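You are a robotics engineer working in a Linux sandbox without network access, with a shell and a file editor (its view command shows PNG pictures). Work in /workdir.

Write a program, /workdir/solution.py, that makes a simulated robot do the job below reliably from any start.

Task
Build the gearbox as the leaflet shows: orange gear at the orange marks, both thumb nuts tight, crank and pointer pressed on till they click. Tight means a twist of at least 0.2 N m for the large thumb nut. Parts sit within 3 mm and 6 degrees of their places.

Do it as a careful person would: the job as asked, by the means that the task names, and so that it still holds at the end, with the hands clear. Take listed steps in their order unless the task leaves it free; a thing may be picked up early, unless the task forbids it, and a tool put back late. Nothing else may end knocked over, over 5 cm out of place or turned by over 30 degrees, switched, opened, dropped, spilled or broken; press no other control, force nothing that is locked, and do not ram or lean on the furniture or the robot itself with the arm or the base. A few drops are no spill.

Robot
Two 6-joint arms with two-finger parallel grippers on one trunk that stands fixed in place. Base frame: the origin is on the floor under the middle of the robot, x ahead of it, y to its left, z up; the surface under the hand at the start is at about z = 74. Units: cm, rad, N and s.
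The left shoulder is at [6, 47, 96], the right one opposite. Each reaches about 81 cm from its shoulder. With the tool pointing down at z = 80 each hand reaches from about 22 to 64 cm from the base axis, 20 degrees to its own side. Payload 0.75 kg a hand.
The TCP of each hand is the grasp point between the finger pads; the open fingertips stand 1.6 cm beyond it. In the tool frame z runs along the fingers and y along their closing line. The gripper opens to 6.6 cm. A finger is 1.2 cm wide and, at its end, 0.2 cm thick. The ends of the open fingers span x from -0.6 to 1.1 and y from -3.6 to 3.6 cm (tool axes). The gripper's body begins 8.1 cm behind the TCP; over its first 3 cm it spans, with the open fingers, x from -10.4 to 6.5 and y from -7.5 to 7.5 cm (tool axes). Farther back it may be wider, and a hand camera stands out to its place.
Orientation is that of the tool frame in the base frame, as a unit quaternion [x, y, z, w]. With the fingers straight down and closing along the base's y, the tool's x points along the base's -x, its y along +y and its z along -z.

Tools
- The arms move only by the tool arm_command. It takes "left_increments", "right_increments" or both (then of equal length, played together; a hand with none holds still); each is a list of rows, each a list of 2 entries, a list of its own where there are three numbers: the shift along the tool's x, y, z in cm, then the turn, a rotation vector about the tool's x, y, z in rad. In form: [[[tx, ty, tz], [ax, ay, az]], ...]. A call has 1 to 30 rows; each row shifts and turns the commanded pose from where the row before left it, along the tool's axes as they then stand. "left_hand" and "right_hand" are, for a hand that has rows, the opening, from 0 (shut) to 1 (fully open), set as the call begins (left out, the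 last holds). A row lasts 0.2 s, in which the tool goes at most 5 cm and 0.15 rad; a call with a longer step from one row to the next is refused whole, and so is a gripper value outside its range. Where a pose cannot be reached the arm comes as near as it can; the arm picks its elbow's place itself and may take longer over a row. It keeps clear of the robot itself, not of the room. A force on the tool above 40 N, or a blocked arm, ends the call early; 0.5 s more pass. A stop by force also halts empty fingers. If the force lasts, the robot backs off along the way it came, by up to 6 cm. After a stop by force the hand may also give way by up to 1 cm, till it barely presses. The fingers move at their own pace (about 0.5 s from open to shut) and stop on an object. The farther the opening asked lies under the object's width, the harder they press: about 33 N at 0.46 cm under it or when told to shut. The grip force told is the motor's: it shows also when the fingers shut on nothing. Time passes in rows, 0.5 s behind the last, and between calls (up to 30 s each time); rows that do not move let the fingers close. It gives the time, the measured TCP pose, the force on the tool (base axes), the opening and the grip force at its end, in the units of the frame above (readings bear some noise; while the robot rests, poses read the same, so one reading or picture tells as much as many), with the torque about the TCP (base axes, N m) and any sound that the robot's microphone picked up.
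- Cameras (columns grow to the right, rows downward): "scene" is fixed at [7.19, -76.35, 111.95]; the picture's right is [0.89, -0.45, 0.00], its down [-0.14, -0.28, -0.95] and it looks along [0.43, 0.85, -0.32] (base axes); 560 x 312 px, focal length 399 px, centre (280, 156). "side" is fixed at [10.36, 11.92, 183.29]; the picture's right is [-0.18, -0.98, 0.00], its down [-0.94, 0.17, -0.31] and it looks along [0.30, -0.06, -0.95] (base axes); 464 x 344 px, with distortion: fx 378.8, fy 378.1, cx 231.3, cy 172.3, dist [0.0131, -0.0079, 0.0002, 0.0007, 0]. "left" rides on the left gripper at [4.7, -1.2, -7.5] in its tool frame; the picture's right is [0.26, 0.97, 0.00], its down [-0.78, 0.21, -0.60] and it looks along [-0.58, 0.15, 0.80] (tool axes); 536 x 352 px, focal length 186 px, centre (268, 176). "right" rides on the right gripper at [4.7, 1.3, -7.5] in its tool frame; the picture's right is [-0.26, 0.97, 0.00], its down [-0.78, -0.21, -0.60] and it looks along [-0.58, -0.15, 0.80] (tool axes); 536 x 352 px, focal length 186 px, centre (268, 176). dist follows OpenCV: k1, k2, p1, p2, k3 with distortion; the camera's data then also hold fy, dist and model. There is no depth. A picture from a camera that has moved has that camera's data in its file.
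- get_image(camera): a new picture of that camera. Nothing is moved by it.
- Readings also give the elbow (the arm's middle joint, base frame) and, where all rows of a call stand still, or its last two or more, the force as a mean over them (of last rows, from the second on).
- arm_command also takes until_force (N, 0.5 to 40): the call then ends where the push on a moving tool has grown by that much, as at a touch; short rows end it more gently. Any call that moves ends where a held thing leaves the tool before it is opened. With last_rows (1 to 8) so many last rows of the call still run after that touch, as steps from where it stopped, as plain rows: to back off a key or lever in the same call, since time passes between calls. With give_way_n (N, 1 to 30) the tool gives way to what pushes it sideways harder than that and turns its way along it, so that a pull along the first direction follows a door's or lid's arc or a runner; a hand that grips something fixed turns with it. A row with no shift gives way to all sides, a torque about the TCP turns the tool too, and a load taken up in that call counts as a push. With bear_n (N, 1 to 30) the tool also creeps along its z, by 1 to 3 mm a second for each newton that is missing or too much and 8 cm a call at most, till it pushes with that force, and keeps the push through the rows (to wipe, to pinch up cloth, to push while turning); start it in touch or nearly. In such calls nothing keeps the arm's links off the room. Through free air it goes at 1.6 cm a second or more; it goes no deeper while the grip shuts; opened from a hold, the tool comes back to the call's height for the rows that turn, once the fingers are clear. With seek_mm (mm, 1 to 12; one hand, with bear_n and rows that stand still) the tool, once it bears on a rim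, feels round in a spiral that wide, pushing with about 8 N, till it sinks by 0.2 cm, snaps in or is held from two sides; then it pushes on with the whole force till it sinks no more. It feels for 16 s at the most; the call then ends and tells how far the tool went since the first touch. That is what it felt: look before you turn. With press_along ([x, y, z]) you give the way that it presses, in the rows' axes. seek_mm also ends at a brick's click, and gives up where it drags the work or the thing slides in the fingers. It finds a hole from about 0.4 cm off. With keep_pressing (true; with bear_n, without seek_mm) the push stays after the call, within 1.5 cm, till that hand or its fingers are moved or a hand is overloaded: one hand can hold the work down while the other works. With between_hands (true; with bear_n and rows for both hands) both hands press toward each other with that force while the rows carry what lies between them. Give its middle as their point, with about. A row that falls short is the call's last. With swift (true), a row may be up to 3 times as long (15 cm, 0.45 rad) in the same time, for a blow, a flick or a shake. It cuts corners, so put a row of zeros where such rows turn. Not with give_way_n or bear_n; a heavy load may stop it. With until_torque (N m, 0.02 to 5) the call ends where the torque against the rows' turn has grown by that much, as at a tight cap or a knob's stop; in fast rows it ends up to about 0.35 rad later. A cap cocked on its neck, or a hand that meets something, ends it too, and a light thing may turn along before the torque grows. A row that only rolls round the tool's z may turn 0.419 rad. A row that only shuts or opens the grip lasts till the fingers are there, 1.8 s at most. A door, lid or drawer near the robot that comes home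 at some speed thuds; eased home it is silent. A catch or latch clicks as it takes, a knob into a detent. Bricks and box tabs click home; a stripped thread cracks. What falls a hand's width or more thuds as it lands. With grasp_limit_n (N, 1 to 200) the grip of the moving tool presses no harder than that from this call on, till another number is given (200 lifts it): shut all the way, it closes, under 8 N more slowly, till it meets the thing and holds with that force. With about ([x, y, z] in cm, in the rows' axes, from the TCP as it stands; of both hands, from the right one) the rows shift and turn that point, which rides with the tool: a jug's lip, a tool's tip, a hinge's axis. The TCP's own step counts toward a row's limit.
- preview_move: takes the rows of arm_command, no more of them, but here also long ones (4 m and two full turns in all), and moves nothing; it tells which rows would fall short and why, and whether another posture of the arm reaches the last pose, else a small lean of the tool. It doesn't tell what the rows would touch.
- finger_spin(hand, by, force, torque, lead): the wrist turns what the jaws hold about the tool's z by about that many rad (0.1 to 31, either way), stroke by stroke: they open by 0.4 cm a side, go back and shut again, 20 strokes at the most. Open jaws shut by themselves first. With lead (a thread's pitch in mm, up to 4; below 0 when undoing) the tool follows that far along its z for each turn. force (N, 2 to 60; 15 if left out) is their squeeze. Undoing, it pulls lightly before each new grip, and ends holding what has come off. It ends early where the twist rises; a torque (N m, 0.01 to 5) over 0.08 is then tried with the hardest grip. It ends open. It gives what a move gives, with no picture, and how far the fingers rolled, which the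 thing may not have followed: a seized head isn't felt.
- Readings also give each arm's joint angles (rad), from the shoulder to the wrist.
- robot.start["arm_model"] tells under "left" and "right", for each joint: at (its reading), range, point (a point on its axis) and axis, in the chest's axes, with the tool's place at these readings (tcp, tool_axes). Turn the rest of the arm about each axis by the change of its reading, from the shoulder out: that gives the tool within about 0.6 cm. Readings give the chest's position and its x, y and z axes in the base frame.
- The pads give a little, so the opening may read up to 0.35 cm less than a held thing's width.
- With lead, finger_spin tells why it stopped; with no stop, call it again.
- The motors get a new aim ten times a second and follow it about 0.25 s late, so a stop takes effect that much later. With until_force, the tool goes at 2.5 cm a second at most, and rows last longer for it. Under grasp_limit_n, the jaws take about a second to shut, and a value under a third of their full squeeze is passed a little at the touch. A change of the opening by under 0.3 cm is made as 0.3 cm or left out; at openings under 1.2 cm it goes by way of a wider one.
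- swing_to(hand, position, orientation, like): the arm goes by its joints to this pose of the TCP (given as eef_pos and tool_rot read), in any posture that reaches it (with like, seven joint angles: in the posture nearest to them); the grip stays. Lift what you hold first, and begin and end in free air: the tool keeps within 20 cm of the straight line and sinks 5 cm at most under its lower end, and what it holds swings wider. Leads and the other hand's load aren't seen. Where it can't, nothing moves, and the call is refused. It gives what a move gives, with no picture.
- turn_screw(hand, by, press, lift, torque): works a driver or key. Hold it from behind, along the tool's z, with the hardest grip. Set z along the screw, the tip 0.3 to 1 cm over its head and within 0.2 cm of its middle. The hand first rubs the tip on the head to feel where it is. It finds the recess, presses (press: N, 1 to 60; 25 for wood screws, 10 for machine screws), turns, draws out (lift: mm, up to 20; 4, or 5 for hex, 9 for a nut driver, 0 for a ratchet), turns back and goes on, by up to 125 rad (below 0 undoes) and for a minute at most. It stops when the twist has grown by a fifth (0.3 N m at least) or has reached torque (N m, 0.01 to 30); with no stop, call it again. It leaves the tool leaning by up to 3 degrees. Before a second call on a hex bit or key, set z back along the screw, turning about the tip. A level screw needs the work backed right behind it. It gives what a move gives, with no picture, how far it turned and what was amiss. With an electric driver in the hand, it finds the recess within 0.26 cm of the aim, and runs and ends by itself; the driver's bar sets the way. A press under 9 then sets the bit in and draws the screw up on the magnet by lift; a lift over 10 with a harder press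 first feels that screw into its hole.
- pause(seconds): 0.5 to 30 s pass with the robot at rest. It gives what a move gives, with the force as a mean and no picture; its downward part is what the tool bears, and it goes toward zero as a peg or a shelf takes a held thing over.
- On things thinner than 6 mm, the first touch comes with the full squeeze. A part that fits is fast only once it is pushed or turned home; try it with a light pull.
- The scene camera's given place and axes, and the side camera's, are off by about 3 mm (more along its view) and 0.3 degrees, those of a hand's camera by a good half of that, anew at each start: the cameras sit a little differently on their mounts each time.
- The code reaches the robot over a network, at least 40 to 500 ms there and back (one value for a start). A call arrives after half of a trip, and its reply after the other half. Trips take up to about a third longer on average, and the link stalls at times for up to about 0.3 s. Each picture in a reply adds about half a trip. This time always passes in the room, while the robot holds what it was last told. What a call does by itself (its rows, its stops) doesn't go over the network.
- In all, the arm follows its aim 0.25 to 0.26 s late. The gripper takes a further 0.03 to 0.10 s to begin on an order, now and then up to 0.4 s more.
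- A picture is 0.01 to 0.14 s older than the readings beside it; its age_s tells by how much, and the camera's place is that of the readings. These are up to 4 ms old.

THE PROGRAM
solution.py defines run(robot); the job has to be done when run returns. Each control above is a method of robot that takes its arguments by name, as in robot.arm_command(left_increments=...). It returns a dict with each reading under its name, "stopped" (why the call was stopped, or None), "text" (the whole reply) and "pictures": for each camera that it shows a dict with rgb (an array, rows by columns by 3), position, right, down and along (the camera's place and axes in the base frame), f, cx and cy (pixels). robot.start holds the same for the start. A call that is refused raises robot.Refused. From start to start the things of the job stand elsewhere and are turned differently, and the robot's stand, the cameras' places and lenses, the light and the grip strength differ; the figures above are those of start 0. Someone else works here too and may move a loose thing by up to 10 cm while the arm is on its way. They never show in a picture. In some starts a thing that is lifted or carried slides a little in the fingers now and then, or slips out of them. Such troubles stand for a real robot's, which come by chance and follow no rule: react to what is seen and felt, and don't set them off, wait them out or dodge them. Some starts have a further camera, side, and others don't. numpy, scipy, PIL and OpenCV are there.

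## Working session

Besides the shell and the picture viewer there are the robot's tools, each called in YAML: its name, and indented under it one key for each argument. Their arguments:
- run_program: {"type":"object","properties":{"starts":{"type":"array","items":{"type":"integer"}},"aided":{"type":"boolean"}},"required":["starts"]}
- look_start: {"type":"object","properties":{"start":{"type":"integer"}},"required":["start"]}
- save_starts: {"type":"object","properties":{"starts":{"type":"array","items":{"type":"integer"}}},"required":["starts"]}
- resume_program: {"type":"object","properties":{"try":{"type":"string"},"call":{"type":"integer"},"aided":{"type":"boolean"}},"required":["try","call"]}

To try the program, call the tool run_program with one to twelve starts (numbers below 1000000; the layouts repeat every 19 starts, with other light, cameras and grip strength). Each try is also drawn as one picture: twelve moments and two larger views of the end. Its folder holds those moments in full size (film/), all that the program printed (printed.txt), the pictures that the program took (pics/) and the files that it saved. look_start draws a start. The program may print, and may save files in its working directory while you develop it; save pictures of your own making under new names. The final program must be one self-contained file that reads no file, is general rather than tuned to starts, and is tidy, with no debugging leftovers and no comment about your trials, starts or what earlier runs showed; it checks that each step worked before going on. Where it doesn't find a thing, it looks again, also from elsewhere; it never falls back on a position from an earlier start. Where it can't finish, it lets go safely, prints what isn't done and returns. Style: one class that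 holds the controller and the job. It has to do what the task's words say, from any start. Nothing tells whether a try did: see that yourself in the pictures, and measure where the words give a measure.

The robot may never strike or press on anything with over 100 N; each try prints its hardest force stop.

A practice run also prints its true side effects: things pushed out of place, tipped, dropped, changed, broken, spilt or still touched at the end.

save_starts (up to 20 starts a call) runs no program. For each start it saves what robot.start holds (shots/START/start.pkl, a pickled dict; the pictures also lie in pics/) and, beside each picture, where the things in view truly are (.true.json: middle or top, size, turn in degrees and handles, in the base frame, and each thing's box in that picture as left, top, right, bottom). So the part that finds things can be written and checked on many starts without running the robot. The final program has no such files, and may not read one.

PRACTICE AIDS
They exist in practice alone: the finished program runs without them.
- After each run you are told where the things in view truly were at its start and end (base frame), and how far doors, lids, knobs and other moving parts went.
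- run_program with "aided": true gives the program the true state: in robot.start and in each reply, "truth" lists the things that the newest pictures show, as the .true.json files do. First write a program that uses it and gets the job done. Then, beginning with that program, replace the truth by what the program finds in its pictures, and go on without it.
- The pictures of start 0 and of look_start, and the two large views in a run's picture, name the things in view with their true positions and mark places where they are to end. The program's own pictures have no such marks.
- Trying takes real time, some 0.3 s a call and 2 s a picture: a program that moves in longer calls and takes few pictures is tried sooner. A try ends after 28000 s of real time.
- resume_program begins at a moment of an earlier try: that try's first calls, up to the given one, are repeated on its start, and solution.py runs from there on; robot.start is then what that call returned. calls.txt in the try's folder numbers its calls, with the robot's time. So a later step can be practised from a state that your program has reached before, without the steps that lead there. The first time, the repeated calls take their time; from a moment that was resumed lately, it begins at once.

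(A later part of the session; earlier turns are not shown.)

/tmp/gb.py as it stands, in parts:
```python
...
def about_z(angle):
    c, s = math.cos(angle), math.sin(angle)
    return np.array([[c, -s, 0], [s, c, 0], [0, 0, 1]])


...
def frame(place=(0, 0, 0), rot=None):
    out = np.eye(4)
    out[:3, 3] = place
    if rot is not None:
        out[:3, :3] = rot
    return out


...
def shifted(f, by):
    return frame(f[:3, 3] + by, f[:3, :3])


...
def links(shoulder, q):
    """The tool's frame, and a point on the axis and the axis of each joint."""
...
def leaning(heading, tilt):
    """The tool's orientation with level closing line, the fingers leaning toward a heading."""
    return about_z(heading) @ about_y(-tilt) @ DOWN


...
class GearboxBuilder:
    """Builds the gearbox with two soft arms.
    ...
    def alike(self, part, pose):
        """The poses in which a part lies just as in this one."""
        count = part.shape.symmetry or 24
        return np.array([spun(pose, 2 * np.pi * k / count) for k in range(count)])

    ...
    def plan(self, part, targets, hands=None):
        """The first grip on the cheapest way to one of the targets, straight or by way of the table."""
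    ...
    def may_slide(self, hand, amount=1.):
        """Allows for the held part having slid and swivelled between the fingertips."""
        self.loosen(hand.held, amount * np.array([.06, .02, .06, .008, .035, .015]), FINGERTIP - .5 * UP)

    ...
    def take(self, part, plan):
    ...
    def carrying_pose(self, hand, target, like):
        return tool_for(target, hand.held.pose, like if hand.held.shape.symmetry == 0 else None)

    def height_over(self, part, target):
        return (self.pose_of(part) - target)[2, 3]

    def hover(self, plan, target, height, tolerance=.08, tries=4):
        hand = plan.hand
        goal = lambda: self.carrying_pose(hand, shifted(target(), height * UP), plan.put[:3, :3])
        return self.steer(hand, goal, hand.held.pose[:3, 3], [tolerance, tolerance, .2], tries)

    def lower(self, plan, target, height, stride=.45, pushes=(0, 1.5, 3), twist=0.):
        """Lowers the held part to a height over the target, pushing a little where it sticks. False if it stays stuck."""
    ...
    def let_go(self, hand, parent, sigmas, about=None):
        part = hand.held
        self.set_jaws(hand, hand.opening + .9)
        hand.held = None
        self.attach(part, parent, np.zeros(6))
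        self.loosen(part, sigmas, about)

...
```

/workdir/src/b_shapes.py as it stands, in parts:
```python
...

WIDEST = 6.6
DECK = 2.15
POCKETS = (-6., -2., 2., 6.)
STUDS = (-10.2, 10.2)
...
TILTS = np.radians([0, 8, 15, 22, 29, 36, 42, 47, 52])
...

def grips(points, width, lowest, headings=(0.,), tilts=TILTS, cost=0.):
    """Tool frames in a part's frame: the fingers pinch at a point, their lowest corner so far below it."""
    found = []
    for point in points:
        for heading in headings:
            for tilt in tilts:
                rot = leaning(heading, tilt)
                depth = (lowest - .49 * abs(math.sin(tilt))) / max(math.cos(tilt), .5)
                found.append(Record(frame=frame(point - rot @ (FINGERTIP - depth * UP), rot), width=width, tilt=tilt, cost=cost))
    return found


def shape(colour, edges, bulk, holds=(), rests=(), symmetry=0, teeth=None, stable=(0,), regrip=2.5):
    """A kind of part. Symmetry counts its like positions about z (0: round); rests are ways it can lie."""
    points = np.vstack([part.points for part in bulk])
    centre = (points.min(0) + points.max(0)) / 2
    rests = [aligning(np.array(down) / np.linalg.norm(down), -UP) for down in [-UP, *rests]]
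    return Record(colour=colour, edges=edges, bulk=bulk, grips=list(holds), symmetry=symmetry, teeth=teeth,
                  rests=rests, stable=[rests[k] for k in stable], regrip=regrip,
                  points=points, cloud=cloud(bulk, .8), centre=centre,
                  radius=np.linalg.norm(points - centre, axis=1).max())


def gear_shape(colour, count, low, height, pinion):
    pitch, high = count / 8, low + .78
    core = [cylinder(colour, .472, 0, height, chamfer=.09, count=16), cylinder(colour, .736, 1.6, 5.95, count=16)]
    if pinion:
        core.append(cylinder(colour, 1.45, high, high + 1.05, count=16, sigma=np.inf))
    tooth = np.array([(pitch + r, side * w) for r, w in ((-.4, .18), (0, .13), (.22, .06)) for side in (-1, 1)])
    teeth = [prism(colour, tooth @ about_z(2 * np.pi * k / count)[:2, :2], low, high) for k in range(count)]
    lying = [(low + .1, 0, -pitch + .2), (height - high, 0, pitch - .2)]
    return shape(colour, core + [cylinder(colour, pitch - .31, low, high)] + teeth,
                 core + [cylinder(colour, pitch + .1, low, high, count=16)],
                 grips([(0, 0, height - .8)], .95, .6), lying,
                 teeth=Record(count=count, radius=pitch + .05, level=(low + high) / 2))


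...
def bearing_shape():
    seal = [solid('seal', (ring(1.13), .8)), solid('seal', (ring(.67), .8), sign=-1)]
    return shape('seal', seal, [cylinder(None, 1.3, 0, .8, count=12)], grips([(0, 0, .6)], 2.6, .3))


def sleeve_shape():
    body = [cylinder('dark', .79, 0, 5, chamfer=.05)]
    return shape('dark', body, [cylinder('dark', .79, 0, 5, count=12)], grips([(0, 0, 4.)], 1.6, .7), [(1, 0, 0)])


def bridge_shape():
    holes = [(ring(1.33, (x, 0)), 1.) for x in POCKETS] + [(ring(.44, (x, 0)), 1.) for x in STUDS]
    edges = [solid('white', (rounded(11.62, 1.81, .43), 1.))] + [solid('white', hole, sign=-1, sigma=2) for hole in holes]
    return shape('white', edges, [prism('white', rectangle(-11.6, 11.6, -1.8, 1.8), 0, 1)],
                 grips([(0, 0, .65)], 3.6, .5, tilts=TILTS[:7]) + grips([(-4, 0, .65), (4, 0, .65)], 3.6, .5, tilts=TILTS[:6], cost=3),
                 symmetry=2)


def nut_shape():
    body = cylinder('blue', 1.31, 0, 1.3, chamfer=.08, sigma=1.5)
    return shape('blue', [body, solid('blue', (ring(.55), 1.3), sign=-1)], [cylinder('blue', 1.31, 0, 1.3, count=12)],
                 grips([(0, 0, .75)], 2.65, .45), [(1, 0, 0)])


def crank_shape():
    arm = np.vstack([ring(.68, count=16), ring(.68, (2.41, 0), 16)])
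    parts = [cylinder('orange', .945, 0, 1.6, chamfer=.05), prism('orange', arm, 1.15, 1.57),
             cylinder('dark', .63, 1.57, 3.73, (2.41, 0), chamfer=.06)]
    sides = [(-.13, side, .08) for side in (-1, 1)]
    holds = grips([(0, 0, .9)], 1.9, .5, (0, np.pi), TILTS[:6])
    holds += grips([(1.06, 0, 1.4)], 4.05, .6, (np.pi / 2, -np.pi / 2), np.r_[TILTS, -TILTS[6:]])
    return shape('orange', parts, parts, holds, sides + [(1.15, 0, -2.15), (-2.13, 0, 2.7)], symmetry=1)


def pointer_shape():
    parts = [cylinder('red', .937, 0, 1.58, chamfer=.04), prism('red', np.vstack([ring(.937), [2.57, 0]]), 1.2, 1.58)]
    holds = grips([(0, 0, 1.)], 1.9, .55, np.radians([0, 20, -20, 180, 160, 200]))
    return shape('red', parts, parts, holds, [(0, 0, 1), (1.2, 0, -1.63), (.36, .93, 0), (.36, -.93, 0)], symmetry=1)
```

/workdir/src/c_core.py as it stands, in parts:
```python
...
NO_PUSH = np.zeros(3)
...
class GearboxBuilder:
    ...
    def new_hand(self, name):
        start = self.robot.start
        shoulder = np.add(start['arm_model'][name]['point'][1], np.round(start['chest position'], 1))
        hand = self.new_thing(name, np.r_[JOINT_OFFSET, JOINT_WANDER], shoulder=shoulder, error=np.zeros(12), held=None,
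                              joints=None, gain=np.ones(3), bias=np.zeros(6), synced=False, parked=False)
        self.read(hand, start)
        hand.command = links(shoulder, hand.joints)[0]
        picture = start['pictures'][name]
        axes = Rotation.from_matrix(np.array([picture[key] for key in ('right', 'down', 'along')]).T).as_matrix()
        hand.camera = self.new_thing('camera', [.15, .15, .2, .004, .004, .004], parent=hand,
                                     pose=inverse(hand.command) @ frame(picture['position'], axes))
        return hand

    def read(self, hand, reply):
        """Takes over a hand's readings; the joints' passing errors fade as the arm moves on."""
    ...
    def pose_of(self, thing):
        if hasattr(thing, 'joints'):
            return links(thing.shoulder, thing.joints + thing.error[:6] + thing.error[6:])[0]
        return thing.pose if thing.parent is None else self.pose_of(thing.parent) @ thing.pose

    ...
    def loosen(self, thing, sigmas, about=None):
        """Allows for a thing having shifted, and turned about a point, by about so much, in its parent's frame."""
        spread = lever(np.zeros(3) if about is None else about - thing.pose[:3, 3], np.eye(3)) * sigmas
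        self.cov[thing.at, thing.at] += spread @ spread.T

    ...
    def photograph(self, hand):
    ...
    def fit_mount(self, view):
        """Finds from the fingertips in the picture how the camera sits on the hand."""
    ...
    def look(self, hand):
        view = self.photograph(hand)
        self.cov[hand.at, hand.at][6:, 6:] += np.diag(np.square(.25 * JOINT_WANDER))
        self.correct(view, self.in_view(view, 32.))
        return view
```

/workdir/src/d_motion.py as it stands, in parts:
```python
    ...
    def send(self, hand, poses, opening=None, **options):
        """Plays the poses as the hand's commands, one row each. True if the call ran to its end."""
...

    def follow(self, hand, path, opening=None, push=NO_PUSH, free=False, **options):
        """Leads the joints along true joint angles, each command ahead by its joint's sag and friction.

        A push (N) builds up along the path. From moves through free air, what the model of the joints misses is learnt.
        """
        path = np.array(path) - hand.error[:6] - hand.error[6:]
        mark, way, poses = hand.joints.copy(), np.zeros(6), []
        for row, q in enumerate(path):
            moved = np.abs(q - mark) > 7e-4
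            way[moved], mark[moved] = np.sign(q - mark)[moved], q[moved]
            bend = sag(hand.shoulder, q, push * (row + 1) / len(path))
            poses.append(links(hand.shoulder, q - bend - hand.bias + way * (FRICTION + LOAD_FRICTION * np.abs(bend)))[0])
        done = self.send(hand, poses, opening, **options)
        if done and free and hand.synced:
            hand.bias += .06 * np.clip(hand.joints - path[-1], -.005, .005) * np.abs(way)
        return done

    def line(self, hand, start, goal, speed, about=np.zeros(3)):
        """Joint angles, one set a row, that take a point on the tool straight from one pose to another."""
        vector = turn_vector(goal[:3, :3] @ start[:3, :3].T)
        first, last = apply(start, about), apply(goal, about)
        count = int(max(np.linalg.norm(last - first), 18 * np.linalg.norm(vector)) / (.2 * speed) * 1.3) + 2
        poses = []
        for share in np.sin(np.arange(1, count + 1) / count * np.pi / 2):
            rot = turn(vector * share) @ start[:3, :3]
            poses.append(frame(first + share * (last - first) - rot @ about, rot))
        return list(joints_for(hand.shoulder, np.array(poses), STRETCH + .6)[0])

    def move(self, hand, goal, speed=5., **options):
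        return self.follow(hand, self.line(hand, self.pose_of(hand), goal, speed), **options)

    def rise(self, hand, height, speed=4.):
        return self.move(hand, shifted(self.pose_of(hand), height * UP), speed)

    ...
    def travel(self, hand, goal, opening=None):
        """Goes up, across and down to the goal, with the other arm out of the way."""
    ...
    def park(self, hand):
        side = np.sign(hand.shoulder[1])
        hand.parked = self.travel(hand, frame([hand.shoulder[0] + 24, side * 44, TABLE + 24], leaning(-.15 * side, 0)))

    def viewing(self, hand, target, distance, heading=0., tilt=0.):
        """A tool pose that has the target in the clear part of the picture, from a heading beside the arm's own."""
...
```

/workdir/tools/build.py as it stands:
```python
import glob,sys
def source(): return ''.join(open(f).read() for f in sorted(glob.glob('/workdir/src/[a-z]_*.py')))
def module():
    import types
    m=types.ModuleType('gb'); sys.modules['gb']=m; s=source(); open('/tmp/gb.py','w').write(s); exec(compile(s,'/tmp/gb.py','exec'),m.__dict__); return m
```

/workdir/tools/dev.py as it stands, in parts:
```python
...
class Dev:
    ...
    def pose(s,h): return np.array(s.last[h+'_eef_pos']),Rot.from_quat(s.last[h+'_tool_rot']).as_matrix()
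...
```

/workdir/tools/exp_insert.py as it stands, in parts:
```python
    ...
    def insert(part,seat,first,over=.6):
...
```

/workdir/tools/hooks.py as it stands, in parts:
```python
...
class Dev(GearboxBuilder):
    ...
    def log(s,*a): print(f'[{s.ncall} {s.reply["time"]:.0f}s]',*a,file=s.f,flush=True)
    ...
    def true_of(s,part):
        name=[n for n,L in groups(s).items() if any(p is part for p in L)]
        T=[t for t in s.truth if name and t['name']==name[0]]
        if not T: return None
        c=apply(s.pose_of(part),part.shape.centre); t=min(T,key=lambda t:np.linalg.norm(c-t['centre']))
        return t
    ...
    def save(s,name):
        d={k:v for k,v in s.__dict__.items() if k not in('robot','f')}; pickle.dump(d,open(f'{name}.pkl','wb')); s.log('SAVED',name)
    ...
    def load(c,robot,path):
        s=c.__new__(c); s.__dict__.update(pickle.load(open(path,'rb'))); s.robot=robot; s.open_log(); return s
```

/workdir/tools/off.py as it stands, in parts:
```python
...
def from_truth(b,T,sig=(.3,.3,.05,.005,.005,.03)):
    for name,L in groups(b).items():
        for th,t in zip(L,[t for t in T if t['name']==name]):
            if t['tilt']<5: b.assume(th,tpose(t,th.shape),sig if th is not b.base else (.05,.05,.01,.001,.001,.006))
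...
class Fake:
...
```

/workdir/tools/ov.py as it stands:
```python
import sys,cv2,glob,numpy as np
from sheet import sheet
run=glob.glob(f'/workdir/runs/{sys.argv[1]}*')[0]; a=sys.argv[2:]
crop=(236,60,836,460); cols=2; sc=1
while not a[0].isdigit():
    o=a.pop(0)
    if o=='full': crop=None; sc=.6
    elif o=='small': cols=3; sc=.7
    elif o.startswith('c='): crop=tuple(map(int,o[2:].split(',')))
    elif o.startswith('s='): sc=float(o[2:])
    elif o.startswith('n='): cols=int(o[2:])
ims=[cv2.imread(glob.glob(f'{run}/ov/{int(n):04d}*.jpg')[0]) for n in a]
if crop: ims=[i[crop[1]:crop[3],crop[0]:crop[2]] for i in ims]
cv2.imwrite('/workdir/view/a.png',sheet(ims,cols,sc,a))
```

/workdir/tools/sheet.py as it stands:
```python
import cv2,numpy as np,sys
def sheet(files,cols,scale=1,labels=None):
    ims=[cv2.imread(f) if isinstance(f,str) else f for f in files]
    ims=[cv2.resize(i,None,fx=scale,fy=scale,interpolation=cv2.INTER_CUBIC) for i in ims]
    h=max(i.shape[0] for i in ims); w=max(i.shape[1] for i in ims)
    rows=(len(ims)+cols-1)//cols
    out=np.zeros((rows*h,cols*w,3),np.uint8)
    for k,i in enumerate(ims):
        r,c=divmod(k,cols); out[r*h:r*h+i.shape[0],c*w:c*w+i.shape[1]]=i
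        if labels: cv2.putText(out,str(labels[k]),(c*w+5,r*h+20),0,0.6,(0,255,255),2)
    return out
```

```bash
cd /workdir && python - <<'E'
import re
def sub(f,a,b):
    s=open(f).read(); assert s.count(a)==1,(f,a,s.count(a)); open(f,'w').write(s.replace(a,b))
s=open('src/b_shapes.py').read()
i=s.index('def grips('); j=s.index('def shape(')
s=s[:i]+'''def grips(points, width, headings=(0.,), tilts=TILTS, cost=0.):
    """Tool frames in a part's frame, with the lowest corner of the fingertips at the level of a point."""
    found = []
    for point in points:
        for heading in headings:
            for tilt in tilts:
                rot = leaning(heading, tilt)
                along = np.clip(tilt, -.33, .33)
                place = point + UP * (TIP_HALF - abs(along)) * abs(math.sin(tilt)) - rot @ (FINGERTIP + [along, 0, 0])
                found.append(Record(frame=frame(place, rot), width=width, tilt=tilt, cost=cost))
    return found


'''+s[j:]
s=s.replace("WIDEST = 6.6\n","WIDEST = 6.6\nTIP_HALF = .49\n")
s=s.replace("grips([(0, 0, height - .8)], .95, .6)","grips([(0, 0, height - 1.4)], .95)")
s=s.replace("grips([(0, 0, .6)], 2.6, .3)","grips([(0, 0, .42)], 2.6)")
s=s.replace("grips([(0, 0, 4.)], 1.6, .7)","grips([(0, 0, 3.3)], 1.6)")
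s=s.replace("grips([(0, 0, .65)], 3.6, .5, tilts=TILTS[:7]) + grips([(-4, 0, .65), (4, 0, .65)], 3.6, .5, tilts=TILTS[:6], cost=3)","grips([(0, 0, .1)], 3.6, tilts=TILTS[:7]) + grips([(-4, 0, .1), (4, 0, .1)], 3.6, tilts=TILTS[:6], cost=3)")
s=s.replace("grips([(0, 0, .75)], 2.65, .45)","grips([(0, 0, .3)], 2.65)")
s=s.replace("grips([(0, 0, .9)], 1.9, .5, (0, np.pi), TILTS[:6])","grips([(0, 0, .4)], 1.9, (0, np.pi), TILTS[:6])")
s=s.replace("grips([(1.06, 0, 1.4)], 4.05, .6, ","grips([(1.06, 0, .8)], 4.05, ")
s=s.replace("grips([(0, 0, 1.)], 1.9, .55, ","grips([(0, 0, .45)], 1.9, ")
open('src/b_shapes.py','w').write(s)
s=open('src/d_motion.py').read()
i=s.index('    def follow('); j=s.index('    def line(')
s=s[:i]+'''    def follow(self, hand, path, opening=None, push=NO_PUSH, free=False, **options):
        """Leads the joints along true joint angles, each command ahead by its joint's sag and friction.

        The fingertips' push (N) changes to the new one on the way.
        From moves through free air, what the model of the joints misses is learnt.
        """
        path = np.array(path) - hand.error[:6] - hand.error[6:]
        mark, way, poses = hand.joints - sag(hand.shoulder, hand.joints, hand.push), np.zeros(6), []
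        for row, q in enumerate(path):
            bend = sag(hand.shoulder, q, hand.push + (push - hand.push) * (row + 1) / len(path))
            aim = q - bend
            moved = np.abs(aim - mark) > 7e-4
            way[moved], mark[moved] = np.sign(aim - mark)[moved], aim[moved]
            poses.append(links(hand.shoulder, aim - hand.bias + way * (FRICTION + LOAD_FRICTION * np.abs(bend)))[0])
        done = self.send(hand, poses, opening, **options)
        if done and free and hand.synced and not hand.push.any():
            hand.bias += .06 * np.clip(hand.joints - path[-1], -.005, .005) * np.abs(way)
        hand.push = push * done
        return done

    def lean(self, hand, push, rows=4):
        """Changes the fingertips' push where they are."""
        return self.follow(hand, [hand.joints + hand.error[:6] + hand.error[6:]] * rows, push=push)

'''+s[j:]
open('src/d_motion.py','w').write(s)
sub('src/c_core.py',"bias=np.zeros(6), synced=False","bias=np.zeros(6), push=NO_PUSH, synced=False")
E
cat > solution.py <<'E'
import sys; sys.path.insert(0,'/workdir/tools')
from hooks import *
def run(robot):
    b=Dev(robot); T=list(robot.start['truth']); from_truth(b,T); L,R=b.hands
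    for h in b.hands: b.park(h); b.fit_mount(b.photograph(h))
    for h in (R,):
        for dh in (0,.7*np.sign(h.shoulder[1])): b.travel(h,b.viewing(h,b.pose_of(b.base)[:3,3],20.,dh,0)); b.look(h)
    b.bearings[0].shape.grips=grips([(0,0,.5)],2.6)
    seat=lambda x,z: (lambda: b.pose_of(b.base)@frame([x,0,z]))
    free=list(b.bearings)
    for x in POCKETS[::-1]:
        part=min(free,key=lambda t:np.linalg.norm(t.pose[:2,3]-[6,-47])); free[:]=[t for t in free if t is not part]
        target=seat(x,1.65); plan=b.plan(part,b.alike(part,shifted(target(),.2*UP)),[R]); h=R
        b.log('PLAN',part.name,h.name,'cost',round(plan.cost,2),'tilt',np.degrees(plan.grip.tilt).round())
        b.take(part,plan); b.log('in hand',(plan.grip.frame@part.pose)[:3,3],(plan.grip.frame@part.pose)[:2,2],h.opening)
        if h.opening<2: h.held=None; part.pose=None; continue
        b.travel(h,b.carrying_pose(h,shifted(target(),2*UP),plan.put[:3,:3])); b.may_slide(h); b.loosen(b.base,[.1,.1,0,0,0,.01]); b.look(h)
        b.hover(plan,target,.8,.12,3)
        def tell(tag):
            b.loosen(b.base,[.03,.03,0,0,0,.003]); b.look(h); t=b.true_of(part); B=[u for u in b.truth if u['name']=='gearbox base'][0]
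            b.tell(part,f"{tag} relyaw {t['yaw']-B['yaw']} base {B['centre'][:2]}")
        b.log('LOWER',b.lower(plan,target,.05,pushes=(0,2))); b.may_slide(h); tell('DOWN')
        for a in (7,14,21,28,14,0,-14):
            if b.height_over(part,target())<.08: break
            b.move(h,b.carrying_pose(h,shifted(target(),(b.height_over(part,target())-.1)*UP),about_z(np.radians(a))@plan.put[:3,:3]),6.,push=-2*UP); b.may_slide(h,.5); tell(f'TW{a}')
        b.lean(h,NO_PUSH,2); b.let_go(h,b.base,[.05,.05,.1,.05,.05,0]); b.rise(h,1.5); tell('LEFT')
    b.save('bearings')
E
```

```text
(no output)
```

run_program:
  starts: [9,13]
  aided: true

```text
start 9: the program ran to its end; ended at 226 s after 160 calls; force stops 0; side effects: none; picture: runs/013_start9/film.png
truly, at the start (base frame, cm): gearbox base middle [45.4, -6.2, 79.0], turned -87.0 degrees; orange gear shaft middle [55.5, 16.7, 79.0], turned -62.0 degrees; blue gear shaft middle [34.4, -2.0, 77.8], turned 96.0 degrees; yellow gear shaft middle [33.2, 23.2, 77.8], turned -67.0 degrees; green gear shaft middle [42.8, 40.7, 78.6], turned -139.0 degrees; red-sealed bearing middle [49.6, -23.3, 75.3], turned -92.0 degrees; red-sealed bearing middle [49.4, -28.3, 75.3], turned -92.0 degrees; red-sealed bearing middle [49.3, -33.2, 75.3], turned -92.0 degrees; red-sealed bearing middle [49.2, -38.2, 75.3], turned -92.0 degrees; red-sealed bearing middle [43.4, -23.1, 75.3], turned -92.0 degrees; red-sealed bearing middle [43.2, -28.1, 75.3], turned -92.0 degrees; red-sealed bearing middle [43.1, -33.1, 75.3], turned -92.0 degrees; red-sealed bearing middle [43.0, -38.1, 75.3], turned -92.0 degrees; bearing bridge middle [55.6, -33.4, 75.8], turned -92.0 degrees; pillar sleeve middle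 [51.2, 28.1, 76.9], turned -70.0 degrees; pillar sleeve middle [51.6, 42.2, 76.5], turned -120.0 degrees
truly, at the end (base frame, cm): gearbox base middle [44.3, -7.0, 79.0], turned -83.0 degrees; orange gear shaft middle [55.5, 16.7, 79.0], turned -62.0 degrees; blue gear shaft middle [34.4, -2.0, 77.8], turned 96.0 degrees; yellow gear shaft middle [33.2, 23.2, 77.8], turned -67.0 degrees; green gear shaft middle [42.8, 40.7, 78.6], turned -139.0 degrees; red-sealed bearing middle [49.5, -23.3, 75.3], turned -92.0 degrees; red-sealed bearing middle [49.3, -28.3, 75.3], turned -92.0 degrees; red-sealed bearing middle [49.2, -33.3, 75.3], turned -92.0 degrees; red-sealed bearing middle [43.5, -1.0, 76.0], turned -80.0 degrees; red-sealed bearing middle [43.3, -23.1, 75.3], turned -92.0 degrees; red-sealed bearing middle [44.1, -5.0, 76.2], turned -103.0 degrees; red-sealed bearing middle [44.6, -9.0, 76.1], turned -100.0 degrees; red-sealed bearing middle [45.1, -13.0, 76.2], turned 174.0 degrees; bearing bridge middle [55.5, -33.5, 75.8], turned -92.0 degrees; pillar sleeve middle [51.2, 28.1, 76.9], turned -70.0 degrees; pillar sleeve middle [51.6, 42.2, 76.5], turned -120.0 degrees

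start 13: the program ran to its end; ended at 220 s after 145 calls; force stops 0; side effects: none; picture: runs/013_start13/film.png
truly, at the start (base frame, cm): gearbox base middle [43.8, -5.6, 79.0], turned -83.0 degrees; orange gear shaft middle [49.9, 27.5, 79.0], turned 162.0 degrees; blue gear shaft middle [27.9, 31.0, 77.8], turned 91.0 degrees; yellow gear shaft middle [48.7, 42.0, 77.8], turned 123.0 degrees; green gear shaft middle [32.2, 42.4, 78.6], turned 154.0 degrees; red-sealed bearing middle [46.4, -24.5, 75.3], turned -100.0 degrees; red-sealed bearing middle [45.5, -29.5, 75.3], turned -100.0 degrees; red-sealed bearing middle [44.6, -34.4, 75.3], turned -100.0 degrees; red-sealed bearing middle [43.7, -39.3, 75.3], turned -100.0 degrees; red-sealed bearing middle [40.3, -23.4, 75.3], turned -100.0 degrees; red-sealed bearing middle [39.4, -28.4, 75.3], turned -100.0 degrees; red-sealed bearing middle [38.5, -33.3, 75.3], turned -100.0 degrees; red-sealed bearing middle [37.6, -38.2, 75.3], turned -100.0 degrees; bearing bridge middle [50.8, -35.5, 75.8], turned -100.0 degrees; pillar sleeve middle [22.3, 22.2, 76.5], turned 88.0 degrees; pillar sleeve middle [30.1, 20.1, 76.5], turned -60.0 degrees
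truly, at the end (base frame, cm): gearbox base middle [43.7, -5.7, 79.0], turned -83.0 degrees; orange gear shaft middle [49.9, 27.5, 79.0], turned 162.0 degrees; blue gear shaft middle [27.9, 31.0, 77.8], turned 91.0 degrees; yellow gear shaft middle [48.7, 42.0, 77.8], turned 123.0 degrees; green gear shaft middle [32.2, 42.4, 78.6], turned 154.0 degrees; red-sealed bearing middle [46.3, -24.6, 75.3], turned -100.0 degrees; red-sealed bearing middle [45.4, -29.5, 75.3], turned -100.0 degrees; red-sealed bearing middle [44.5, -34.4, 75.3], turned -100.0 degrees; red-sealed bearing middle [43.0, 0.2, 76.1], turned -69.0 degrees; red-sealed bearing middle [40.2, -23.5, 75.3], turned -100.0 degrees; red-sealed bearing middle [43.5, -3.7, 76.1], turned -126.0 degrees; red-sealed bearing middle [44.0, -7.7, 76.1], turned -128.0 degrees; red-sealed bearing middle [44.5, -11.7, 76.1], turned 169.0 degrees; bearing bridge middle [50.7, -35.5, 75.8], turned -100.0 degrees; pillar sleeve middle [22.3, 22.2, 76.5], turned 88.0 degrees; pillar sleeve middle [30.1, 20.1, 76.5], turned -60.0 degrees
```

```bash
cd /workdir && for s in 9 13; do grep -v '  move\|  look' runs/013_start$s/log.txt | sed 's/bearing in base//; s/| est.*| true/true/' | cut -c1-150; done
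```

```text
[10 22s] PLAN bearing right cost 1.49 tilt 8.0
[20 38s] in hand [ 0.002 -0.009  0.036] [ 0.002 -0.002] 2.45
[28 54s] LOWER False
[29 54s] DOWN relyaw -90.0 base [45.4, -6.2]  [ 5.98 -0.03  1.97] axis [0.001 0.   ] true ([45.7, -12.2, 76.3], 1, [75.9, 76.7])
[31 56s] TW7 relyaw -83.0 base [45.4, -6.2]  [5.93 0.01 1.94] axis [ 0.004 -0.   ] true ([45.8, -12.2, 76.3], 1, [75.9, 76.7])
[33 58s] TW14 relyaw -76.0 base [45.4, -6.2]  [5.87 0.   1.93] axis [ 0.005 -0.   ] true ([45.8, -12.2, 76.3], 1, [75.8, 76.7])
[35 60s] TW21 relyaw -69.0 base [45.4, -6.2]  [5.84 0.01 1.92] axis [0.005 0.001] true ([45.8, -12.2, 76.3], 1, [75.8, 76.7])
[37 62s] TW28 relyaw -62.0 base [45.4, -6.2]  [5.86 0.   1.91] axis [ 0.002 -0.001] true ([45.7, -12.2, 76.2], 0, [75.8, 76.7])
[39 64s] TW14 relyaw -76.0 base [45.4, -6.2]  [ 5.82 -0.03  1.88] axis [0.008 0.003] true ([45.7, -12.2, 76.2], 1, [75.8, 76.6])
[41 66s] TW0 relyaw -89.0 base [45.4, -6.2]  [ 5.74 -0.03  1.85] axis [ 0.015 -0.   ] true ([45.7, -12.2, 76.2], 1, [75.8, 76.6])
[43 69s] TW-14 relyaw 257.0 base [45.4, -6.2]  [ 5.69 -0.02  1.84] axis [0.01  0.001] true ([45.7, -12.2, 76.1], 1, [75.7, 76.6])
[47 73s] LEFT relyaw 257.0 base [45.4, -6.2]  [5.76 0.03 1.95] axis [ 0.027 -0.025] true ([45.7, -12.2, 76.2], 1, [75.7, 76.6])
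[47 73s] PLAN bearing right cost 0.75 tilt 8.0
[57 91s] in hand [-0.054 -0.018 -0.008] [-0.     0.005] 2.48
[66 105s] LOWER False
[67 105s] DOWN relyaw -14.0 base [45.4, -6.2]  [2.03 0.   1.92] axis [-0.007  0.024] true ([45.5, -8.2, 76.3], 2, [75.8, 76.7])
[69 107s] TW7 relyaw -8.0 base [45.4, -6.2]  [2.04 0.06 1.88] axis [0.001 0.016] true ([45.6, -8.2, 76.2], 1, [75.8, 76.7])
[71 109s] TW14 relyaw -1.0 base [45.4, -6.2]  [2.04 0.04 1.84] axis [0.    0.011] true ([45.6, -8.2, 76.2], 1, [75.8, 76.6])
[73 111s] TW21 relyaw 5.0 base [45.4, -6.2]  [2.06 0.09 1.78] axis [0.002 0.005] true ([45.6, -8.2, 76.2], 1, [75.7, 76.6])
[75 113s] TW28 relyaw 13.0 base [45.4, -6.2]  [2.08 0.06 1.8 ] axis [-0.006  0.004] true ([45.5, -8.2, 76.2], 0, [75.7, 76.6])
[77 116s] TW14 relyaw 7.0 base [45.4, -6.2]  [2.02 0.04 1.78] axis [0.003 0.001] true ([45.5, -8.1, 76.1], 0, [75.7, 76.6])
[79 118s] TW0 relyaw -3.0 base [45.4, -6.2]  [2.05 0.01 1.74] axis [-0.001  0.   ] true ([45.5, -8.2, 76.1], 0, [75.7, 76.5])
[81 121s] TW-14 relyaw -17.0 base [45.4, -6.2]  [2.02 0.04 1.7 ] axis [-0.006 -0.002] true ([45.5, -8.1, 76.1], 0, [75.6, 76.5])
[85 125s] LEFT relyaw -18.0 base [45.4, -6.2]  [2.02 0.06 1.68] axis [ 0.001 -0.017] true ([45.5, -8.1, 76.1], 0, [75.7, 76.5])
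[85 125s] PLAN bearing right cost 0.29 tilt 8.0
[95 140s] in hand [-0.061 -0.002 -0.032] [-0.    -0.001] 2.48
[102 154s] LOWER False
[103 154s] DOWN relyaw -14.0 base [45.4, -6.2]  [-1.97  0.1   2.02] axis [ 0.017 -0.075] true ([45.4, -4.1, 76.3], 7, [75.7, 76.9])
[105 156s] TW7 relyaw -7.0 base [45.4, -6.2]  [-1.97  0.03  2.05] axis [ 0.007 -0.023] true ([45.4, -4.1, 76.3], 4, [75.8, 76.9])
[107 158s] TW14 relyaw 0.0 base [45.4, -6.2]  [-1.96  0.01  2.05] axis [ 0.008 -0.014] true ([45.4, -4.1, 76.3], 4, [75.8, 76.8])
[109 160s] TW21 relyaw 6.0 base [45.4, -6.2]  [-1.95  0.    2.04] axis [ 0.004 -0.008] true ([45.4, -4.2, 76.3], 3, [75.8, 76.8])
[111 162s] TW28 relyaw 13.0 base [45.4, -6.2]  [-1.9  -0.06  1.92] axis [ 0.012 -0.018] true ([45.3, -4.2, 76.2], 8, [75.5, 76.8])
[113 164s] TW14 relyaw 5.0 base [45.4, -6.2]  [-1.93 -0.03  1.87] axis [ 0.01  -0.017] true ([45.3, -4.2, 76.1], 7, [75.5, 76.7])
[115 166s] TW0 relyaw -8.0 base [45.4, -6.2]  [-1.96 -0.01  1.81] axis [ 0.005 -0.013] true ([45.3, -4.2, 76.1], 4, [75.6, 76.6])
[117 169s] TW-14 relyaw -21.0 base [45.4, -6.2]  [-1.97 -0.03  1.83] axis [-0.002 -0.013] true ([45.3, -4.2, 76.1], 3, [75.6, 76.6])
[121 173s] LEFT relyaw -21.0 base [45.5, -6.1]  [-2.1   0.04  2.06] axis [ 0.097 -0.105] true ([45.4, -4.1, 76.2], 3, [75.7, 76.7])
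[121 173s] PLAN bearing right cost 1.15 tilt 15.0
[130 189s] in hand [-0.083 -0.003  0.003] [0.007 0.001] 2.45
[141 206s] LOWER False
[142 206s] DOWN relyaw 30.0 base [45.5, -6.1]  [-6.05  0.01  2.03] axis [ 0.083 -0.024] true ([45.2, 0.0, 76.3], 9, [75.6, 77.0])
[144 208s] TW7 relyaw 37.0 base [45.5, -6.1]  [-6.    0.02  2.07] axis [ 0.03 -0.01] true ([45.3, 0.0, 76.3], 4, [75.8, 76.9])
[146 210s] TW14 relyaw 43.0 base [45.5, -6.1]  [-5.89 -0.04  1.98] axis [ 0.025 -0.012] true ([45.2, -0.2, 76.3], 4, [75.7, 76.8])
[148 212s] TW21 relyaw 49.0 base [45.1, -6.3]  [-5.88 -0.15  2.08] axis [ 0.035 -0.018] true ([44.7, -0.3, 76.2], 4, [75.7, 76.7])
[150 214s] TW28 relyaw 54.0 base [45.0, -6.4]  [-5.89 -0.14  2.06] axis [ 0.041 -0.018] true ([44.5, -0.4, 76.2], 4, [75.7, 76.7])
[152 216s] TW14 relyaw 40.0 base [44.8, -6.6]  [-5.84 -0.36  2.35] axis [ 0.05 -0.02] true ([44.2, -0.6, 76.3], 8, [75.7, 76.9])
[154 219s] TW0 relyaw 25.0 base [44.4, -6.9]  [-5.44 -1.11  2.05] axis [ 0.041 -0.02 ] true ([43.6, -1.0, 76.2], 8, [75.5, 76.8])
[156 221s] TW-14 relyaw 12.0 base [44.3, -7.1]  [-5.26 -1.32  2.39] axis [ 0.052 -0.038] true ([43.4, -1.2, 76.6], 15, [75.7, 77.4])
[160 226s] LEFT relyaw 3.0 base [44.3, -7.0]  [-5.65 -0.76  3.92] axis [ 0.069 -0.059] true ([43.5, -1.0, 76.0], 2, [75.6, 76.5])
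[160 226s] SAVED bearings
[10 22s] PLAN bearing right cost 1.64 tilt 8.0
[19 38s] in hand [-0.003 -0.012 -0.005] [-0.003 -0.002] 2.47
[27 55s] LOWER False
[28 55s] DOWN relyaw 225.0 base [43.8, -5.6]  [5.99 0.01 1.89] axis [-0.004 -0.003] true ([44.6, -11.6, 76.2], 1, [75.8, 76.6])
[30 57s] TW7 relyaw 231.0 base [43.8, -5.6]  [5.98 0.02 1.84] axis [-0.001 -0.003] true ([44.6, -11.6, 76.2], 1, [75.8, 76.6])
[32 59s] TW14 relyaw 238.0 base [43.8, -5.6]  [5.99 0.02 1.8 ] axis [ 0.    -0.001] true ([44.6, -11.6, 76.2], 1, [75.7, 76.6])
[34 61s] TW21 relyaw 245.0 base [43.8, -5.6]  [5.98 0.02 1.77] axis [-0.001 -0.001] true ([44.6, -11.6, 76.1], 1, [75.7, 76.6])
[36 63s] TW28 relyaw 252.0 base [43.8, -5.6]  [6.03 0.05 1.72] axis [ 0.    -0.001] true ([44.6, -11.6, 76.1], 1, [75.7, 76.5])
[40 68s] LEFT relyaw 252.0 base [43.8, -5.6]  [6.02 0.06 1.78] axis [ 0.025 -0.024] true ([44.6, -11.6, 76.1], 1, [75.7, 76.5])
[40 68s] PLAN bearing right cost 0.59 tilt 8.0
[51 86s] in hand [-0.034  0.     0.011] [-0.004 -0.   ] 2.47
[58 100s] LOWER False
[59 100s] DOWN relyaw -45.0 base [43.8, -5.6]  [2.04 0.07 1.85] axis [0.003 0.003] true ([44.1, -7.6, 76.2], 1, [75.8, 76.7])
[61 102s] TW7 relyaw -39.0 base [43.8, -5.6]  [2.04 0.06 1.81] axis [0.002 0.   ] true ([44.1, -7.6, 76.2], 1, [75.8, 76.6])
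[63 104s] TW14 relyaw -32.0 base [43.8, -5.6]  [2.05 0.04 1.81] axis [0.001 0.003] true ([44.1, -7.6, 76.2], 1, [75.8, 76.6])
[65 106s] TW21 relyaw -25.0 base [43.8, -5.6]  [2.03 0.06 1.8 ] axis [0.005 0.002] true ([44.1, -7.6, 76.2], 1, [75.7, 76.6])
[67 108s] TW28 relyaw -18.0 base [43.8, -5.6]  [2.05 0.06 1.79] axis [ 0.005 -0.001] true ([44.1, -7.6, 76.1], 1, [75.7, 76.6])
[69 111s] TW14 relyaw -31.0 base [43.8, -5.6]  [2.03 0.03 1.75] axis [ 0.    -0.001] true ([44.1, -7.6, 76.1], 0, [75.7, 76.5])
[71 114s] TW0 relyaw -45.0 base [43.8, -5.6]  [2.04 0.06 1.68] axis [-0.005  0.002] true ([44.1, -7.6, 76.1], 0, [75.7, 76.5])
[75 118s] LEFT relyaw -45.0 base [43.8, -5.7]  [2.06 0.06 1.68] axis [ 0.012 -0.023] true ([44.0, -7.7, 76.1], 1, [75.7, 76.5])
[75 118s] PLAN bearing right cost 0.35 tilt 8.0
[84 134s] in hand [0.058 0.005 0.02 ] [-0.005 -0.003] 2.44
[91 148s] LOWER False
[92 148s] DOWN relyaw -31.0 base [43.8, -5.7]  [-1.98  0.02  1.99] axis [ 0.    -0.002] true ([43.5, -3.7, 76.3], 0, [75.9, 76.7])
[94 150s] TW7 relyaw -25.0 base [43.8, -5.7]  [-1.98  0.03  1.96] axis [-0.002  0.002] true ([43.5, -3.7, 76.3], 1, [75.8, 76.7])
[96 152s] TW14 relyaw -17.0 base [43.8, -5.7]  [-1.96  0.03  1.92] axis [-0.     0.001] true ([43.5, -3.7, 76.2], 1, [75.8, 76.7])
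[98 154s] TW21 relyaw -10.0 base [43.8, -5.7]  [-1.95  0.04  1.91] axis [-0.002  0.005] true ([43.5, -3.7, 76.2], 1, [75.8, 76.6])
[100 156s] TW28 relyaw -3.0 base [43.8, -5.7]  [-1.95  0.04  1.87] axis [-0.002  0.006] true ([43.5, -3.7, 76.2], 1, [75.8, 76.6])
[102 159s] TW14 relyaw -16.0 base [43.8, -5.7]  [-1.94 -0.01  1.84] axis [-0.004 -0.006] true ([43.5, -3.8, 76.2], 1, [75.7, 76.6])
[104 162s] TW0 relyaw -30.0 base [43.8, -5.7]  [-1.98  0.    1.81] axis [-0.007 -0.003] true ([43.5, -3.7, 76.1], 1, [75.7, 76.5])
[106 164s] TW-14 relyaw -43.0 base [43.8, -5.7]  [-1.98 -0.03  1.78] axis [-0.008 -0.004] true ([43.5, -3.7, 76.1], 1, [75.7, 76.5])
[110 169s] LEFT relyaw -43.0 base [43.8, -5.7]  [-1.99 -0.02  1.78] axis [ 0.009 -0.014] true ([43.5, -3.7, 76.1], 1, [75.7, 76.5])
[110 169s] PLAN bearing right cost 1.25 tilt 15.0
[120 187s] in hand [ 0.071 -0.01   0.088] [0.002 0.002] 2.44
[130 204s] LOWER False
[131 204s] DOWN relyaw 0.0 base [43.8, -5.7]  [-6.02  0.01  1.92] axis [0.003 0.   ] true ([43.0, 0.3, 76.3], 1, [75.9, 76.7])
[133 206s] TW7 relyaw 7.0 base [43.8, -5.7]  [-6.01  0.03  1.88] axis [-0.001  0.001] true ([43.1, 0.2, 76.3], 2, [75.8, 76.7])
[135 208s] TW14 relyaw 14.0 base [43.8, -5.7]  [-6.02  0.02  1.83] axis [-0.008 -0.002] true ([43.0, 0.2, 76.2], 2, [75.8, 76.7])
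[137 210s] TW21 relyaw 21.0 base [43.8, -5.7]  [-6.03  0.02  1.79] axis [-0.004  0.   ] true ([43.1, 0.2, 76.2], 2, [75.7, 76.6])
[139 212s] TW28 relyaw 28.0 base [43.8, -5.7]  [-6.03  0.02  1.75] axis [-0.009 -0.   ] true ([43.1, 0.2, 76.1], 2, [75.7, 76.6])
[141 215s] TW14 relyaw 14.0 base [43.8, -5.7]  [-6.01  0.03  1.7 ] axis [-0.007 -0.01 ] true ([43.0, 0.2, 76.1], 2, [75.7, 76.5])
[145 219s] LEFT relyaw 14.0 base [43.7, -5.7]  [-6.01  0.05  1.74] axis [-0.001 -0.037] true ([43.0, 0.2, 76.1], 2, [75.7, 76.6])
[145 219s] SAVED bearings
```

```bash
cd /workdir && awk -F'[[ ]' '($2>=86&&$2<=110)' runs/013_start13/log.txt | grep move | cut -c1-150; echo;  awk -F'[[ ]' '($2>=132&&$2<=160)' runs/013_start9/log.txt | grep move | cut -c1-150; python tools/ov.py 013_start13 c=386,170,686,370 s=1.4 n=3 28 36 40 92 100 110
```

```text
[87 143s]   move r n=3 err [-0.5 -0.4 -1.5] F [-0. -1.  1.] push 0.0 part [-1.96 -0.05  2.29] [-0. -0.]
[89 145s]   move r n=3 err [-0.1 -0.5  1.9] F [-7. -7.  5.] push 0.0 part [-1.94 -0.02  2.05] [-0.  0.]
[90 146s]   move r n=3 err [-0.1 -0.3  4. ] F [-2. -4. 11.] push 0.0 part [-1.96 -0.01  2.04] [-0.  0.]
[91 148s]   move r n=3 err [ 0.3 -0.1  3.4] F [-1. -1. 12.] push 2.0 part [-1.99  0.04  1.97] [ 0.   -0.01]
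[93 150s]   move r n=4 err [ 0.3 -0.4  0.8] F [ 3.  4. -0.] push 2.0 part [-1.95  0.02  1.96] [-0.  0.]
[95 152s]   move r n=4 err [ 0.4 -0.2  0.8] F [2. 3. 2.] push 2.0 part [-1.97  0.03  1.93] [ 0. -0.]
[97 154s]   move r n=4 err [ 0.5 -0.4  0.9] F [ 3.  3. -1.] push 2.0 part [-1.95  0.03  1.91] [-0.  0.]
[99 156s]   move r n=4 err [ 0.5 -0.3  0.5] F [3. 4. 0.] push 2.0 part [-1.96  0.03  1.86] [-0.  0.]
[101 159s]   move r n=6 err [-0.3 -0.5  0.6] F [2. 0. 6.] push 2.0 part [-1.94 -0.02  1.82] [-0.   -0.01]
[103 162s]   move r n=6 err [ 0.1 -0.1  0.7] F [-3. -4.  4.] push 2.0 part [-1.97  0.    1.8 ] [-0.01 -0.  ]
[105 164s]   move r n=6 err [-0.4 -0.1  0.9] F [-2. -5.  2.] push 2.0 part [-1.97 -0.03  1.79] [-0.01 -0.  ]
[107 166s]   move r n=2 err [ 0.  -0.1  0.2] F [ 1.  2. -6.] push 0.0 part [-1.97 -0.03  1.8 ] [-0.01 -0.  ]
[109 169s]   move r n=4 err [ 0.3 -0.3  0.7] F [ 1.  1. -2.] push 0.0 

[133 198s]   move r n=3 err [ 1.  -0.3 -0.7] F [-4. -4.  1.] push 0.0 part [-5.97  0.1   2.38] [ 0. -0.]
[135 199s]   move r n=2 err [ 1.2  0.  -1. ] F [-4. -6.  1.] push 0.0 part [-5.99  0.12  2.35] [-0. -0.]
[137 201s]   move r n=2 err [1.5 0.7 1.9] F [-1. -1. -2.] push 0.0 part [-6.07  0.16  2.64] [-0. -0.]
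[139 203s]   move r n=4 err [0.2 0.9 0.6] F [1. 1. 1.] push 0.0 part [-6.11  0.03  2.23] [0.01 0.  ]
[140 204s]   move r n=4 err [0.1 0.3 2.6] F [-6. -6.  5.] push 0.0 part [-6.04  0.01  2.04] [0. 0.]
[141 206s]   move r n=3 err [0.  0.4 3.6] F [-5. -5.  9.] push 2.0 part [-6.05  0.01  2.  ] [ 0. -0.]
[143 208s]   move r n=4 err [-0.2 -0.6  1.3] F [-8. -9.  5.] push 2.0 part [-5.94 -0.02  2.07] [-0. -0.]
[145 210s]   move r n=4 err [2.8 2.7 0.5] F [-2. -2.  1.] push 2.0 part [-5.87 -0.06  2.02] [ 0.01 -0.01]
[147 212s]   move r n=4 err [0.4 3.7 0.6] F [-0. -0.  3.] push 2.0 part [-5.71 -0.54  1.94] [ 0.01 -0.01]
[149 214s]   move r n=4 err [3.8 5.9 1.2] F [7. 9. 4.] push 2.0 part [-5.8  -0.33  2.08] [ 0.02 -0.02]
[151 216s]   move r n=6 err [1.6 4.3 2.1] F [-1. -1.  3.] push 2.0 part [-5.63 -0.57  2.14] [ 0.01 -0.01]
[153 219s]   move r n=7 err [-0.4  5.6 -0.1] F [ 0. -0.  1.] push 2.0 part [-5.43 -1.05  2.17] [ 0.01 -0.01]
[155 221s]   move r n=6 err [0.9 7.8 4.3] F [-0.  2.  8.] push 2.0 part [-5.19 -1.3   2.35] [ 0.02 -0.02]
[157 223s]   move r n=2 err [ 4.9  3.7 15.2] F [-3. -5. -1.] push 0.0 part [-5.63 -0.78  3.88] [ 0.07 -0.06]
[159 226s]   move r n=4 err [ 0.6  0.9 -0.2] F [ 6.  7. -1.] push 0.0 
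```

View /workdir/view/a.png

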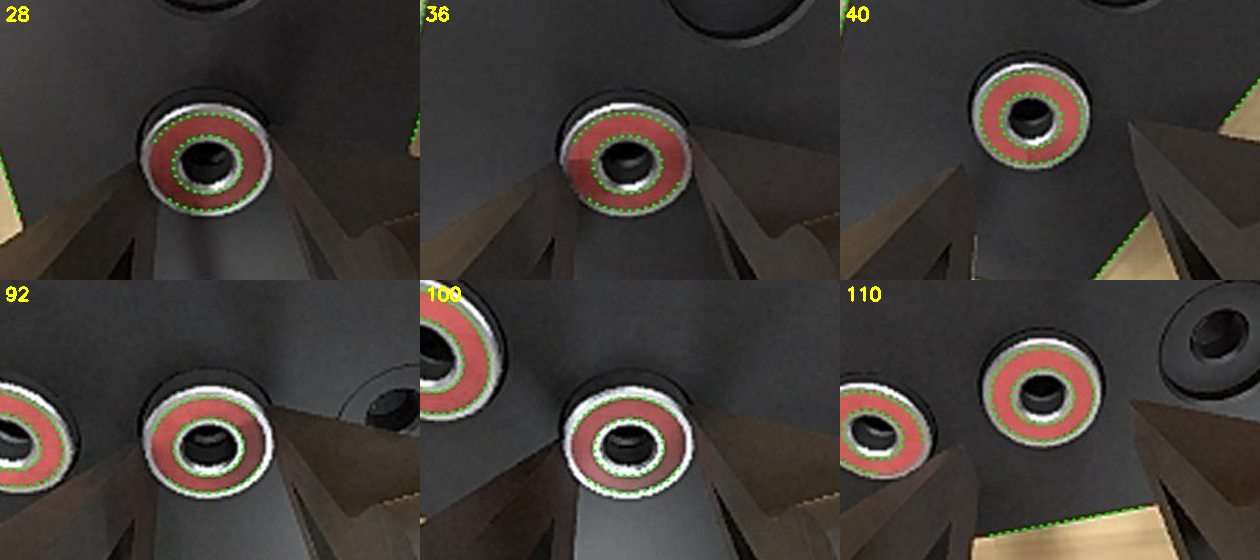

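```bash
cd /workdir && cat > tools/sv.py <<'E'
from off import *
def survey(n):
    d=pickle.load(open(f'/workdir/runs/009_start{n}/survey.pkl','rb')); rb=Fake(d['start']); b=GearboxBuilder(rb); return d,rb,b
def shot(b,rb,s):
    for h in b.hands: b.read(h,s['reply'])
    rb.pic=s['pic']; return b.photograph([h for h in b.hands if h.name==s['hand']][0])
E
python - <<'E'
import sys; sys.path.insert(0,'tools')
from sv import *
d,rb,b=survey(21); ims=[]
print([(s['tag'],s['hand']) for s in d['shots']])
for s in d['shots']:
    v=shot(b,rb,s)
    if s['tag']!='park': ims.append(np.clip(v.rgb[...,::-1],0,255).astype(np.uint8))
cv2.imwrite('view/a.png',sheet(ims,2,1.2))
E
```

```text
[('park', 'left'), ('park', 'right'), ('survey', 'left'), ('survey', 'left'), ('survey', 'left'), ('survey', 'left'), ('survey', 'right'), ('survey', 'right'), ('survey', 'right'), ('survey', 'right')]
```

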